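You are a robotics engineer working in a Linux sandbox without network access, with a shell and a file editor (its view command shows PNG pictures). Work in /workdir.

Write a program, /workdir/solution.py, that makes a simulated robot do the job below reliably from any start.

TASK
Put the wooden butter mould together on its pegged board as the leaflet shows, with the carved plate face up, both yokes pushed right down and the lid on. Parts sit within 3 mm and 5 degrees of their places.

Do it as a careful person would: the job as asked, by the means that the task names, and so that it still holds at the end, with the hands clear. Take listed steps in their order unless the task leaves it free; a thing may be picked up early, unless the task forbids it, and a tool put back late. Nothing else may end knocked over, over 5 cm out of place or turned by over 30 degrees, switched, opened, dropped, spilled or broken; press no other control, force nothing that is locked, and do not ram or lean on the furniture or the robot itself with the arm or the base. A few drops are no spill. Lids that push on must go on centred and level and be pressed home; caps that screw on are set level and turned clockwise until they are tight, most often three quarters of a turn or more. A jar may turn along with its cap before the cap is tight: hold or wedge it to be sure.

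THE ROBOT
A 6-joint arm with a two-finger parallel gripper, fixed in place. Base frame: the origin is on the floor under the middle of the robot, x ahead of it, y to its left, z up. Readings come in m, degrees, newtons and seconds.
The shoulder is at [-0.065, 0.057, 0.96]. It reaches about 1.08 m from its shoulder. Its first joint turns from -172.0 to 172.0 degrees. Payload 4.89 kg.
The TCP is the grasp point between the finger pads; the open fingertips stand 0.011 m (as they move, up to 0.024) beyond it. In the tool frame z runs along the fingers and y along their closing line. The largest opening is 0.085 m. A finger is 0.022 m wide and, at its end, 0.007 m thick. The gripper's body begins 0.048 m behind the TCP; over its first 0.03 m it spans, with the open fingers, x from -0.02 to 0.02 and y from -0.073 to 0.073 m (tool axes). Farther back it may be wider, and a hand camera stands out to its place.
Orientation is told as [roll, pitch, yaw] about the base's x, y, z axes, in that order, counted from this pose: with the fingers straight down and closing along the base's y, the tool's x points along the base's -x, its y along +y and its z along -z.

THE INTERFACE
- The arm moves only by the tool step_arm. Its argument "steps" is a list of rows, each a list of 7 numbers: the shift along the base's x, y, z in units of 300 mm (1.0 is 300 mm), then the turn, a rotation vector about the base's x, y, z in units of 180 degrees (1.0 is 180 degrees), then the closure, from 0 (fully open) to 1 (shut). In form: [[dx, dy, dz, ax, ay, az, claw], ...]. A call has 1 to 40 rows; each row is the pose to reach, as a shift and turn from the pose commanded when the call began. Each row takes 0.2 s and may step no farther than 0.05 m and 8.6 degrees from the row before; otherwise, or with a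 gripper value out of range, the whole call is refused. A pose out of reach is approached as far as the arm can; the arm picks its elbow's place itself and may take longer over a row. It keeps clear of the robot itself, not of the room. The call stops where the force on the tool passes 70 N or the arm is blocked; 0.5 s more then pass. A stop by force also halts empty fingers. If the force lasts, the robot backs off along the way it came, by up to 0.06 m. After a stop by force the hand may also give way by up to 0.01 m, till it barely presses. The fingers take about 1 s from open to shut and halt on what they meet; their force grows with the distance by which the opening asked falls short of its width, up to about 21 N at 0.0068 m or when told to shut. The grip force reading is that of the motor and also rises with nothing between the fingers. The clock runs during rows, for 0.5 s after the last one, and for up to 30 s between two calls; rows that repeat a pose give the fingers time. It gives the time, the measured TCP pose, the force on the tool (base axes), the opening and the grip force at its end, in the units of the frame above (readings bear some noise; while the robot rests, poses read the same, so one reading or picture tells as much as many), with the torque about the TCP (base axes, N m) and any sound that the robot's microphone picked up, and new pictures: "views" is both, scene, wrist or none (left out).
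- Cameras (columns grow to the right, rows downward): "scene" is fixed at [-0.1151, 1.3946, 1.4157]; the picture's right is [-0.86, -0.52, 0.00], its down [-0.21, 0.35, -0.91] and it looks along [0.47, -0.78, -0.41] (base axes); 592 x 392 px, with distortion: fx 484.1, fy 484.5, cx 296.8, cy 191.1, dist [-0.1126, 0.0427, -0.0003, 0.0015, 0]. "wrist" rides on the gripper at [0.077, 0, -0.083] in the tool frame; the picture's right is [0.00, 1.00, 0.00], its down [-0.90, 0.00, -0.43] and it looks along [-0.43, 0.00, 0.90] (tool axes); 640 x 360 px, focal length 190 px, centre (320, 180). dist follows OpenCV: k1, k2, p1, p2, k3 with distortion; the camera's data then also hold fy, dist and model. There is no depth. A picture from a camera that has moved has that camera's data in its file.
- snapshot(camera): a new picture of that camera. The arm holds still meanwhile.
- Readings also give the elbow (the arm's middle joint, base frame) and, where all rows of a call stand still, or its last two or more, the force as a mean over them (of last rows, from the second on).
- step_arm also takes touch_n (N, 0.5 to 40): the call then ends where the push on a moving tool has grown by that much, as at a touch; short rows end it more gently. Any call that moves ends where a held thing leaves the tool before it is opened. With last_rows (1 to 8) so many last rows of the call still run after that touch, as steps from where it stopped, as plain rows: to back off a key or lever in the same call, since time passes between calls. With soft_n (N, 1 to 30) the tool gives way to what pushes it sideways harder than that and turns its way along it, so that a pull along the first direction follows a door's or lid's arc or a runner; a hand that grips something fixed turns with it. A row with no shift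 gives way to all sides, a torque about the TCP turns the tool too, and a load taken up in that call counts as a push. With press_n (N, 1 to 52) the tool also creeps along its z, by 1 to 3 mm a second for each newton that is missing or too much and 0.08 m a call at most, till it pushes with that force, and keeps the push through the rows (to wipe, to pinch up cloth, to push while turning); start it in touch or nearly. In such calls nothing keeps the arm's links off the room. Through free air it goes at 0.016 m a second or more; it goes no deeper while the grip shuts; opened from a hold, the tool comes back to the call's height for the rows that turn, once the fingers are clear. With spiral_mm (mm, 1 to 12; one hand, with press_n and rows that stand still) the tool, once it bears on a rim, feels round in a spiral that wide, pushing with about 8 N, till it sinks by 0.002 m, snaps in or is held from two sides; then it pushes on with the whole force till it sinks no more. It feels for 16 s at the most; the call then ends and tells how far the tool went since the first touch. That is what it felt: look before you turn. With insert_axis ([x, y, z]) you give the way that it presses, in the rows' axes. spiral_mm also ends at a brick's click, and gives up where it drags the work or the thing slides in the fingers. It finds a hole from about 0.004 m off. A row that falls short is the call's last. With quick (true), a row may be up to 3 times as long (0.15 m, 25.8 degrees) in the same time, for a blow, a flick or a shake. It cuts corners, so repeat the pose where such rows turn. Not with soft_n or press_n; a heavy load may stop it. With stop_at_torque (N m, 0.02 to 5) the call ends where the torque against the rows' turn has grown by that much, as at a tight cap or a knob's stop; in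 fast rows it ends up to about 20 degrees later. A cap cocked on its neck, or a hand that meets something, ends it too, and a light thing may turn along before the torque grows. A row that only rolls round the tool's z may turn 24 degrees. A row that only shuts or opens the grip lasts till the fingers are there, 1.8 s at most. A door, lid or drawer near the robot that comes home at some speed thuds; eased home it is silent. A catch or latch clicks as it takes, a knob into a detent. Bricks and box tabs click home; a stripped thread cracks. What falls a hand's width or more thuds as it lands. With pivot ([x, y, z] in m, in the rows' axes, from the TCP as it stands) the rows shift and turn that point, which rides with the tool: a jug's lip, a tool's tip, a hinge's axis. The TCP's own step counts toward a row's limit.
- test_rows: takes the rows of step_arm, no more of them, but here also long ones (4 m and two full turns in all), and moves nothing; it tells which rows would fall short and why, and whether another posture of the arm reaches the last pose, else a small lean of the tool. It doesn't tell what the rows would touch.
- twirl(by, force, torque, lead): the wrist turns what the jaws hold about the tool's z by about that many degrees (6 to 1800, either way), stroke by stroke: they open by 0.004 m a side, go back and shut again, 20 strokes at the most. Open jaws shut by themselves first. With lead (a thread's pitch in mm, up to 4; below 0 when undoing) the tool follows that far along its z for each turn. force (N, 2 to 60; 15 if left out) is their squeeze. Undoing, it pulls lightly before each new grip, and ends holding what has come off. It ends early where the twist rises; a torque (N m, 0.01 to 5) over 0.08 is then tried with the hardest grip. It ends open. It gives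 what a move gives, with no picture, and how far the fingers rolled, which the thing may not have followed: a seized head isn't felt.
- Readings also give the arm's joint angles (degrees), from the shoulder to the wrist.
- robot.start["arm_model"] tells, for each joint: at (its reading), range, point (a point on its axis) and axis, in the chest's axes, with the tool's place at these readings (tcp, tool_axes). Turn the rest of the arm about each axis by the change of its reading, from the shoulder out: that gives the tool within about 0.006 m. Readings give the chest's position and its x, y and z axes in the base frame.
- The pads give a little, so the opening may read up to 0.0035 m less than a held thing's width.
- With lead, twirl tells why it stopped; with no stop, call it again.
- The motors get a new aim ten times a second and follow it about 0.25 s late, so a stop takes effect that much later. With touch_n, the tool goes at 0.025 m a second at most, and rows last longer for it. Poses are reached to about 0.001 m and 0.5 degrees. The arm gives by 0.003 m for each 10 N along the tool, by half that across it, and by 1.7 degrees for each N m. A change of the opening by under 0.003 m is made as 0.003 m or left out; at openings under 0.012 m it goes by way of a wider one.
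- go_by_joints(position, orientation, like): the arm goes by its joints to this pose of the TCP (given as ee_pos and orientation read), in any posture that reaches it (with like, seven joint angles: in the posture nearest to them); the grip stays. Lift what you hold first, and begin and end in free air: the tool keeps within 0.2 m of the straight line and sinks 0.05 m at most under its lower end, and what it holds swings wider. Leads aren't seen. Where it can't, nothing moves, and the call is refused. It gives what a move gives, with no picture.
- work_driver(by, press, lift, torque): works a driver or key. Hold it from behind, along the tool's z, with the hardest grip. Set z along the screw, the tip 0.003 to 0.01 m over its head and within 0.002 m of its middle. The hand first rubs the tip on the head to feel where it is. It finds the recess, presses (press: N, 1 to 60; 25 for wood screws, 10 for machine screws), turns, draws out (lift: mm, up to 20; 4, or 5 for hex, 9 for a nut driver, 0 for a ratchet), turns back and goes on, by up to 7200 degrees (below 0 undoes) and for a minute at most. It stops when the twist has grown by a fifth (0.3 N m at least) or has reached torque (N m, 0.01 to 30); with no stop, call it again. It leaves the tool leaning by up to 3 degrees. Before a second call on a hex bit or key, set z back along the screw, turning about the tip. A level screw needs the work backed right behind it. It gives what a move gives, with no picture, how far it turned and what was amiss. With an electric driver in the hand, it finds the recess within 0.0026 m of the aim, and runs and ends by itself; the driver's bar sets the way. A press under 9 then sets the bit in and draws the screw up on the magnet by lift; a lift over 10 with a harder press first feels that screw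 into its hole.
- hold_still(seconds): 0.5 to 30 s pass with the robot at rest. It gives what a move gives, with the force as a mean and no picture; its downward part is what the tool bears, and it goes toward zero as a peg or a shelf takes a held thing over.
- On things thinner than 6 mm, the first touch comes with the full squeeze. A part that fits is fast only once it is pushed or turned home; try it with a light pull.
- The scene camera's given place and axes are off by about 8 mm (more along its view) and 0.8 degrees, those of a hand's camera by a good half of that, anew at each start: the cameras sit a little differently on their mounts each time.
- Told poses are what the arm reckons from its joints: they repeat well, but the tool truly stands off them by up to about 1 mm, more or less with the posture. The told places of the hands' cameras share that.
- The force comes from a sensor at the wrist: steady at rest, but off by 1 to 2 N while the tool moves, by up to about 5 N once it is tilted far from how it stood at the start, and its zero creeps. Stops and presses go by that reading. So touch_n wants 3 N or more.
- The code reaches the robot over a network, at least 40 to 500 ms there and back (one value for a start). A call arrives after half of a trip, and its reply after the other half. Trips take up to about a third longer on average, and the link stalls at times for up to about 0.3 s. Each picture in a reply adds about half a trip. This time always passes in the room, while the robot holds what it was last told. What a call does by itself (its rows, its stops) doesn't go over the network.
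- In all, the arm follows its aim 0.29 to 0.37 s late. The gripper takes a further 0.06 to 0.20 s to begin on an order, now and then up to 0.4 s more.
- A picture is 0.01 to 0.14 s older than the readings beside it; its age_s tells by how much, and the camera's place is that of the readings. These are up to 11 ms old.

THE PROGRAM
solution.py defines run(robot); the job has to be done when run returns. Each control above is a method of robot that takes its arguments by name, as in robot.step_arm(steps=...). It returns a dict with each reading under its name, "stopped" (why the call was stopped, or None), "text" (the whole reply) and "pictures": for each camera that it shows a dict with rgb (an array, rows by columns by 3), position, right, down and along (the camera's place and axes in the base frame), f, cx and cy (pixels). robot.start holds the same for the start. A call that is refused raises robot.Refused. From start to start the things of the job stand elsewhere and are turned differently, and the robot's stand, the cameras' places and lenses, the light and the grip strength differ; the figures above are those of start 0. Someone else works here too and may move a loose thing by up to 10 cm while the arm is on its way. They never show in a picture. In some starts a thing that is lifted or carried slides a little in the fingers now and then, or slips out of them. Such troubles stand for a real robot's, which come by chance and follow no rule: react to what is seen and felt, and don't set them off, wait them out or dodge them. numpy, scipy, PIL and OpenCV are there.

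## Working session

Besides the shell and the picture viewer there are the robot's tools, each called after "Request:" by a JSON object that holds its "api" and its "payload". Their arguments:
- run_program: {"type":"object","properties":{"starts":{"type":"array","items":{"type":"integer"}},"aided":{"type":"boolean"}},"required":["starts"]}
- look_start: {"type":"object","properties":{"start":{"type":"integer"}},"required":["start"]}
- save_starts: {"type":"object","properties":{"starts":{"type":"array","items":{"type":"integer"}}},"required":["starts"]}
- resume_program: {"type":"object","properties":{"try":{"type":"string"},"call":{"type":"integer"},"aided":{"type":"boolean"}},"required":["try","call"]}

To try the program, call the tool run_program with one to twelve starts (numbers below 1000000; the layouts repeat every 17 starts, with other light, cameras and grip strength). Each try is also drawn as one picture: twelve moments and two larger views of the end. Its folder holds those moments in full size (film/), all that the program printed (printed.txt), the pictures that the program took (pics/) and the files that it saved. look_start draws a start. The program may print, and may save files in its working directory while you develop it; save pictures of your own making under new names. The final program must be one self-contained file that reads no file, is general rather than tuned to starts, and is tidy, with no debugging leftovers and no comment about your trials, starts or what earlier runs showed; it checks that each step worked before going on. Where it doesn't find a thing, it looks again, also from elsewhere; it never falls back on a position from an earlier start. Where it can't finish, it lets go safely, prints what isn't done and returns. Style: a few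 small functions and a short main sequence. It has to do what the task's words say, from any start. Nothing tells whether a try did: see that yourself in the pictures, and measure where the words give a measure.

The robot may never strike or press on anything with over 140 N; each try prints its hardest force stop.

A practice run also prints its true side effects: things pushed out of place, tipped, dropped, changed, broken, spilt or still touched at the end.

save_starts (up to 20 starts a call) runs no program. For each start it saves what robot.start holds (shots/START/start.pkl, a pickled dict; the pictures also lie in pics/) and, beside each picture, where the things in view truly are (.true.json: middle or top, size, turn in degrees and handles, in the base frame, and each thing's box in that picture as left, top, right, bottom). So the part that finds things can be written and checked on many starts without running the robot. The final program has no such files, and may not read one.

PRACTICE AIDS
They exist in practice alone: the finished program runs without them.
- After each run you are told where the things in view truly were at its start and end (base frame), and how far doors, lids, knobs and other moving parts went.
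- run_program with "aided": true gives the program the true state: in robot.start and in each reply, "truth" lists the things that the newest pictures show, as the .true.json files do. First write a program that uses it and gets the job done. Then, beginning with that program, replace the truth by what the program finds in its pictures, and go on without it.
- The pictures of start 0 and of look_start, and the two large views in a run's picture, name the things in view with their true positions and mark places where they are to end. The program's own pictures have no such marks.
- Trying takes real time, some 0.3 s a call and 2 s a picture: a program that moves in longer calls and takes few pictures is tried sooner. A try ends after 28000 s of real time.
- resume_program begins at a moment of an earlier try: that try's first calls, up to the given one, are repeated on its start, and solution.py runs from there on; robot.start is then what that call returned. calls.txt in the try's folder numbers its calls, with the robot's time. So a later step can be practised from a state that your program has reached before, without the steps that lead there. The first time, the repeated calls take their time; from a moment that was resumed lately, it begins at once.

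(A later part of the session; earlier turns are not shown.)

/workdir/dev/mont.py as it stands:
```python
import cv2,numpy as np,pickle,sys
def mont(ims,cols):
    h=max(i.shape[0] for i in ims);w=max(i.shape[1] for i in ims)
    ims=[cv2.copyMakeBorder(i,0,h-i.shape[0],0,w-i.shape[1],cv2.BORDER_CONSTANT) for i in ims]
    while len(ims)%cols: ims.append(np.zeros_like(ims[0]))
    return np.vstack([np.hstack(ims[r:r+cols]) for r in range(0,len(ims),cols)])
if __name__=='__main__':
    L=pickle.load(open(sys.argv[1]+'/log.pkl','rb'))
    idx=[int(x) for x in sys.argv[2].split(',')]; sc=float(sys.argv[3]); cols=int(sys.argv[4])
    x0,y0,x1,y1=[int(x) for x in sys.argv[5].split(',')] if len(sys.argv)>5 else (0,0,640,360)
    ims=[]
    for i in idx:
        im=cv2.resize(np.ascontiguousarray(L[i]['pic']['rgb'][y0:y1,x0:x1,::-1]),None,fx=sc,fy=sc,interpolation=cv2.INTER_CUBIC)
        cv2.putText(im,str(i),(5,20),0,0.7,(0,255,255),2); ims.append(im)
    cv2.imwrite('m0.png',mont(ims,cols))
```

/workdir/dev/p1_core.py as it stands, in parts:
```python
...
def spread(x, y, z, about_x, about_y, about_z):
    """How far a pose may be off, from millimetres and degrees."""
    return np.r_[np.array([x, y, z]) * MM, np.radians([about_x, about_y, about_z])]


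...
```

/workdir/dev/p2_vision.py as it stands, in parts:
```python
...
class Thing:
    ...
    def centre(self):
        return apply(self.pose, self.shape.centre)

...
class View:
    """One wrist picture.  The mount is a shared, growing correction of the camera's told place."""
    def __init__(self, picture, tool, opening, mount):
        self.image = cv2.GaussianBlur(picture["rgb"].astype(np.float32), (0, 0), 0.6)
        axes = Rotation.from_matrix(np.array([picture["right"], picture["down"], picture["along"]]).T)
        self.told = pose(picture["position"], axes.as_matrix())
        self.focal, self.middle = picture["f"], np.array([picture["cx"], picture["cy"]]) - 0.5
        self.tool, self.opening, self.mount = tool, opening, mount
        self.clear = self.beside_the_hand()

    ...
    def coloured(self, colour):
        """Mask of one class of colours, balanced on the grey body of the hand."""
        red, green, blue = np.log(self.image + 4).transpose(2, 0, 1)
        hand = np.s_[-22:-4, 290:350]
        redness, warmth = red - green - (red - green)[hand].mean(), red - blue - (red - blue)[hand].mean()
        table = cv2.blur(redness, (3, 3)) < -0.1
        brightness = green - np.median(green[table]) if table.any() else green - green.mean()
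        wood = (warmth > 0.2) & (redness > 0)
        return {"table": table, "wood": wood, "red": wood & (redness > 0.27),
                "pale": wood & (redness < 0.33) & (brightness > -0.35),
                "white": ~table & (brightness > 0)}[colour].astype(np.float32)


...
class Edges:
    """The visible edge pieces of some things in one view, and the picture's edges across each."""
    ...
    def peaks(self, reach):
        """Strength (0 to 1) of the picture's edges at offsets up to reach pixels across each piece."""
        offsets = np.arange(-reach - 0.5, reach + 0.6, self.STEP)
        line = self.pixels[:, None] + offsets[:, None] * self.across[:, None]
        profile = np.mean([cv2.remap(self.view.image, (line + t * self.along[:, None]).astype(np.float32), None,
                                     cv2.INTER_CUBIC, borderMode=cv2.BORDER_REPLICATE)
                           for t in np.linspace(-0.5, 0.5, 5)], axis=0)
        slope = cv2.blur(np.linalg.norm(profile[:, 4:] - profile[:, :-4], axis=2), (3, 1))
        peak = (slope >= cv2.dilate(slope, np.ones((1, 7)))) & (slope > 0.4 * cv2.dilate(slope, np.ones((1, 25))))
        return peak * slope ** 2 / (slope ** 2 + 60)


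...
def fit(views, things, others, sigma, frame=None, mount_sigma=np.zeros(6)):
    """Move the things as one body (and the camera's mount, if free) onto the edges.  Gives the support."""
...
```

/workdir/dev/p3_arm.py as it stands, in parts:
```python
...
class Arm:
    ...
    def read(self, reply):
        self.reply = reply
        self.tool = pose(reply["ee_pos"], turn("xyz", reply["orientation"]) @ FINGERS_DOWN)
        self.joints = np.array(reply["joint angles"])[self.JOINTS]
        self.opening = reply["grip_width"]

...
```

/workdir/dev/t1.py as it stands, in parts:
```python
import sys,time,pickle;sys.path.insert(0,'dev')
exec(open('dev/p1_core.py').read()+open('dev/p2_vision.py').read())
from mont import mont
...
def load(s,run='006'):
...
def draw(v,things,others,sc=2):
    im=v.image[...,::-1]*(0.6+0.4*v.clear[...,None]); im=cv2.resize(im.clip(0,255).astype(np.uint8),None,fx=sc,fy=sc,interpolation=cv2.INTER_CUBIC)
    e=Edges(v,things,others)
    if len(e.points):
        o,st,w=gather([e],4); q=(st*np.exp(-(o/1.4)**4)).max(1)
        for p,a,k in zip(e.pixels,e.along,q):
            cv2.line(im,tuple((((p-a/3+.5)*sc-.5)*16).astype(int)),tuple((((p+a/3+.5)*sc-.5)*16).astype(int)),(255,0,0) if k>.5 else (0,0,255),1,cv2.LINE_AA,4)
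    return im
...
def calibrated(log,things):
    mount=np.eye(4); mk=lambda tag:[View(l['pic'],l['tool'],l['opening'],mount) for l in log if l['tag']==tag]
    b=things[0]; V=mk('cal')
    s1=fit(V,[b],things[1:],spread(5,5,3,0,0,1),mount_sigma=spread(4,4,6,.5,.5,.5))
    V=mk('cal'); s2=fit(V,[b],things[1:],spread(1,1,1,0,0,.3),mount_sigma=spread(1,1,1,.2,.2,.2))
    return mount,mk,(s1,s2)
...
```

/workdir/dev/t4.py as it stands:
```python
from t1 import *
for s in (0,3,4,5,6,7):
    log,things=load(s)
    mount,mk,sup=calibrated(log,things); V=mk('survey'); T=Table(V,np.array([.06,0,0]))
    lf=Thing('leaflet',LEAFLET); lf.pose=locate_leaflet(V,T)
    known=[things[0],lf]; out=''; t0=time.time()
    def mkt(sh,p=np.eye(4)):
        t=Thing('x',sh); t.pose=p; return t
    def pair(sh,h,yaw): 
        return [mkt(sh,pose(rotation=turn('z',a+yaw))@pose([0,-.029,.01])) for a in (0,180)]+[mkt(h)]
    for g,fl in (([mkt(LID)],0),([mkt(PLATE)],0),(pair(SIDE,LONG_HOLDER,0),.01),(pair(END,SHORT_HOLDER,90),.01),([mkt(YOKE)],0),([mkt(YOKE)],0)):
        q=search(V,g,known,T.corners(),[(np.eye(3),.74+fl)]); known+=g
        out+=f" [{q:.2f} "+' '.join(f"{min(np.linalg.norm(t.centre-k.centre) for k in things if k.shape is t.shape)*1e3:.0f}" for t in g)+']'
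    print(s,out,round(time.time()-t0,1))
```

```bash
cd /workdir; cat > dev/t3.py <<'E'
from t1 import *
log,things=load(2); mount,mk,sup=calibrated(log,things)
l=[l for l in log if l['tag']=='locking yoke'][1]
v=View(l['pic'],l['tool'],l['opening'],mount); t=min([t for t in things if t.name==l['tag']],key=lambda t:np.linalg.norm(t.centre[:2]-l['tool'][:2,3]))
o=[x for x in things if x is not t]
q=fit([v],[t],o,spread(1,1,.3,0,0,1))
e=Edges(v,[t],o); k=np.argsort(e.pixels[:,1])[:3]; print(e.pixels[k]); u,w=e.pixels[k[1]].round().astype(int)
for r in range(w-5,w+11): print(r,l['pic']['rgb'][r,u-2:u+3].mean(0).round())
E
python3 dev/t3.py
```

```text
[[324.5948  119.28265]
 [319.76157 119.29165]
 [314.92834 119.30065]]
114 [115. 132. 104.]
115 [112. 127. 100.]
116 [108. 123.  97.]
117 [101. 117.  91.]
118 [106. 119.  94.]
119 [105. 109.  83.]
120 [130. 111.  81.]
121 [151. 109.  72.]
122 [174. 119.  77.]
123 [191. 133.  89.]
124 [173. 115.  73.]
125 [160. 103.  63.]
126 [159.  99.  57.]
127 [205. 135.  90.]
128 [207. 130.  83.]
129 [208. 129.  80.]
```

```bash
cd /workdir; python3 - <<'E'
s=open('dev/p2_vision.py').read()
s=s.replace("""        self.image = cv2.GaussianBlur(picture["rgb"].astype(np.float32), (0, 0), 0.6)
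""","""        rgb = cv2.GaussianBlur(picture["rgb"].astype(np.float32), (0, 0), 0.6)
        self.image = np.dstack([rgb, 2 * (rgb[..., 0] - rgb[..., 1])])
""")
s=s.replace("np.log(self.image + 4)","np.log(self.image[..., :3] + 4)")
s=s.replace("slope ** 2 / (slope ** 2 + 60)","slope ** 2 / (slope ** 2 + 70)")
open('dev/p2_vision.py','w').write(s)
s=open('dev/t1.py').read()
s=s.replace("v.image[...,::-1]","v.image[...,2::-1]")
s=s.replace("V=mk('cal'); s2=","V=mk('cal')+mk('survey'); s2=").replace("spread(1,1,1,0,0,.3),mount_sigma=spread(1,1,1,.2,.2,.2)","spread(1,1,1,0,0,.5),mount_sigma=spread(1,1,1,.3,.3,.3)")
open('dev/t1.py','w').write(s)
E
python3 dev/t1.py | cut -c1-250;python3 dev/t4.py
```

```text
0 [0.98 0.96] mount [1.55, -3.44, -6.19, -0.08, 0.11, 0.24] board [1.11, 0.51, -0.14, 0.0, 0.0, -0.07] 0.8
     late 0.99 0.9,0.8,-0.4 | side 0.99 0.1,0.6,-0.2 |  end 0.99 0.3,1.0,0.0 | yoke 0.97 0.2,0.8,0.4 | side 0.99 0.4,0.3,-0.2 |  end 0.99 0.0,0.9,0.2 | yoke 0.98 0.6,0.7,-0.2 |  lid 0.99 0.7,1.0,-0.0 |
1 [0.99 0.97] mount [5.03, 0.46, -0.51, 0.05, 0.07, 0.11] board [0.77, 0.1, -0.23, 0.0, 0.0, -0.33] 0.7
     late 0.93 1.7,0.4,-0.2 | side 0.99 1.0,-0.4,0.1 |  end 1.00 0.6,-0.1,-0.0 | side 0.99 1.0,-0.4,0.1 |  end 1.00 0.5,-0.6,-0.3 | yoke 0.98 1.2,-0.5,0.1 |  lid 0.99 1.0,-0.1,0.0 |
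2 [0.99 0.99] mount [-0.69, 1.35, -11.52, 0.27, 0.2, -0.25] board [1.09, -0.09, -1.08, 0.0, 0.0, -0.45] 0.7
     late 0.97 -0.1,-0.2,0.5 | side 0.96 0.5,0.3,-0.2 |  end 0.99 -0.4,-0.0,-0.1 | yoke 0.98 0.0,-0.4,-0.1 | side 0.96 1.2,0.0,-0.1 |  end 0.99 -0.7,0.3,-0.1 | yoke 0.98 0.7,0.0,0.3 |  lid 0.99 -0.0,-0.2,-0.5 |
3 [0.98 0.97] mount [-0.61, -1.18, -5.28, 0.07, -0.41, 0.22] board [-0.38, -0.75, -0.48, 0.0, 0.0, -0.22] 0.7
     late 0.99 -0.1,-0.0,0.5 | side 0.99 -0.1,-0.5,-0.4 |  end 0.99 -0.8,-0.2,-0.3 | yoke 0.99 -0.5,0.0,0.1 | side 0.98 -0.2,0.0,-0.4 |  end 0.98 -0.4,-0.1,-0.2 | yoke 0.98 -0.1,-0.8,0.2 |  lid 0.99 -0.0,0.2,-0.3 |
4 [0.98 0.95] mount [-0.88, 4.22, -3.01, 0.25, -0.07, 0.2] board [0.23, 0.32, 0.32, 0.0, 0.0, 0.36] 0.8
     late 0.99 -0.2,-0.0,0.5 | side 0.99 -1.0,0.3,0.1 |  end 0.99 -0.5,-0.2,0.1 | yoke 0.99 -0.3,-0.0,-0.1 | side 0.99 -0.5,0.1,0.1 |  end 0.99 0.1,0.3,0.3 | yoke 0.98 -0.1,-0.1,0.4 |  lid 0.99 -0.1,-0.1,0.5 |
5 [0.99 0.98] mount [-4.34, 3.71, -10.12, -0.13, -0.04, -0.19] board [0.43, -0.5, 0.44, 0.0, 0.0, 0.25] 0.8
     late 1.00 0.2,0.5,-0.4 | side 0.99 0.2,-0.4,-0.4 |  end 1.00 0.2,0.0,0.2 | yoke 0.99 0.4,-0.3,-0.1 | side 0.99 0.1,-0.6,-0.3 |  end 1.00 0.1,-0.1,0.2 | yoke 0.99 0.3,-0.2,-0.4 |  lid 1.00 0.6,-0.2,-0.2 |
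6 [0.98 0.97] mount [-3.06, 0.44, 1.83, 0.28, 0.22, 0.0] board [0.48, 1.36, 0.29, 0.0, 0.0, 0.33] 0.7
     late 0.97 1.1,1.2,-0.3 | side 0.99 0.7,0.7,-0.2 |  end 0.99 0.7,1.2,-0.2 | yoke 0.99 0.3,0.5,0.3 | side 0.99 0.5,1.1,-0.2 |  end 0.99 1.1,1.3,0.0 | yoke 0.98 0.7,0.7,0.3 |  lid 0.99 0.3,0.6,-0.2 |
7 [0.98 0.97] mount [3.44, -0.32, -8.76, 0.11, 0.54, -0.2] board [0.86, 0.26, 0.49, 0.0, 0.0, -0.13] 0.8
     side 0.99 1.2,1.2,-0.1 |  end 0.99 1.7,1.6,0.8 | yoke 0.98 0.7,0.3,0.0 | side 0.99 1.3,1.2,-0.1 |  end 0.99 1.2,0.8,0.6 | yoke 0.98 1.4,0.8,0.2 |  lid 0.99 1.2,0.5,0.4 |
8 [0.95 0.94] mount [-2.17, 1.88, 2.43, 0.01, 0.69, 0.16] board [-0.72, -0.41, -0.11, 0.0, 0.0, 0.45] 0.7
     late 0.97 -0.7,-1.1,-0.3 | side 0.97 -1.4,-0.2,-0.3 |  end 0.98 -0.9,-0.5,0.1 | yoke 0.97 -0.4,0.2,0.2 | side 0.98 -1.0,-0.2,-0.3 |  end 0.99 -1.1,-0.3,0.0 | yoke 0.97 -1.1,-0.3,0.2 |  lid 0.98 -0.6,-0.3,-0.4 |
0  [0.95 1] [0.93 1] [0.89 1 1 1] [0.89 0 1 1] [0.92 1] [0.90 1] 9.3
3  [0.94 1] [0.96 1] [0.88 1 1 1] [0.89 0 0 0] [0.95 1] [0.92 1] 9.5
4  [0.94 1] [0.95 1] [0.90 1 0 1] [0.91 0 1 0] [0.94 0] [0.90 1] 9.1
5  [0.95 1] [0.99 1] [0.92 1 1 1] [0.93 1 1 1] [0.97 1] [0.97 1] 9.5
6  [0.94 1] [0.97 2] [0.89 1 1 1] [0.86 2 2 2] [0.92 1] [0.92 1] 12.4
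7  [0.94 1] [0.95 2] [0.89 2 2 2] [0.93 2 2 2] [0.95 0] [0.95 0] 9.5
```

```bash
cd /workdir; python3 - <<'E'
import pickle,numpy as np
d=pickle.load(open('shots/0/start.pkl','rb')); m=d['arm_model']
for k in m: print(k,np.round(m[k],3).tolist() if not isinstance(m[k],(str,dict)) else m[k])
print(d.keys())
E
cat runs/006_start0/calls.txt | head -12; ls runs/006_start0
```

```text
at [65.38, -5.67, 0.0, 103.41, 97.73, 90.0, 65.37]
range [[-170.0, 170.0], [-95.0, 112.0], [0.0, 0.0], [2.0, 164.0], [-66.0, 273.0], [-170.0, 170.0], [-175.0, 175.0]]
point [[0.06, 0.0, 0.0], [-0.066, 0.058, 0.0], [-0.066, 0.058, 0.0], [0.036, -0.035, 0.423], [0.198, 0.318, 0.37], [0.082, 0.371, 0.37], [0.124, 0.462, 0.27]]
axis [[0.0, 0.0, 1.0], [-0.909, 0.417, 0.0], [0.0, 0.0, 0.0], [-0.909, 0.417, 0.0], [0.909, -0.417, 0.0], [-0.417, -0.909, 0.0], [-0.0, -0.0, -1.0]]
1 1.5 s step_arm
2 4.3 s step_arm
3 4.7 s snapshot
4 7.8 s step_arm
5 8.1 s snapshot
6 11.1 s step_arm
7 11.5 s snapshot
8 14.4 s step_arm
9 14.8 s snapshot
10 17.8 s step_arm
11 18.2 s snapshot
12 21.3 s step_arm
calls.txt
film
film.png
log.pkl
pics
printed.txt
solution.pyTraceback (most recent call last):
  File "<stdin>", line 3, in <module>
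    return _wrapfunc(a, 'round', decimals=decimals, out=out)
    return _wrapit(obj, method, *args, **kwds)
    result = getattr(arr, method)(*args, **kwds)
numpy._core._exceptions._UFuncOutputCastingError: Cannot cast ufunc 'multiply' output from dtype('float64') to dtype('bool') with casting rule 'same_kind'
```

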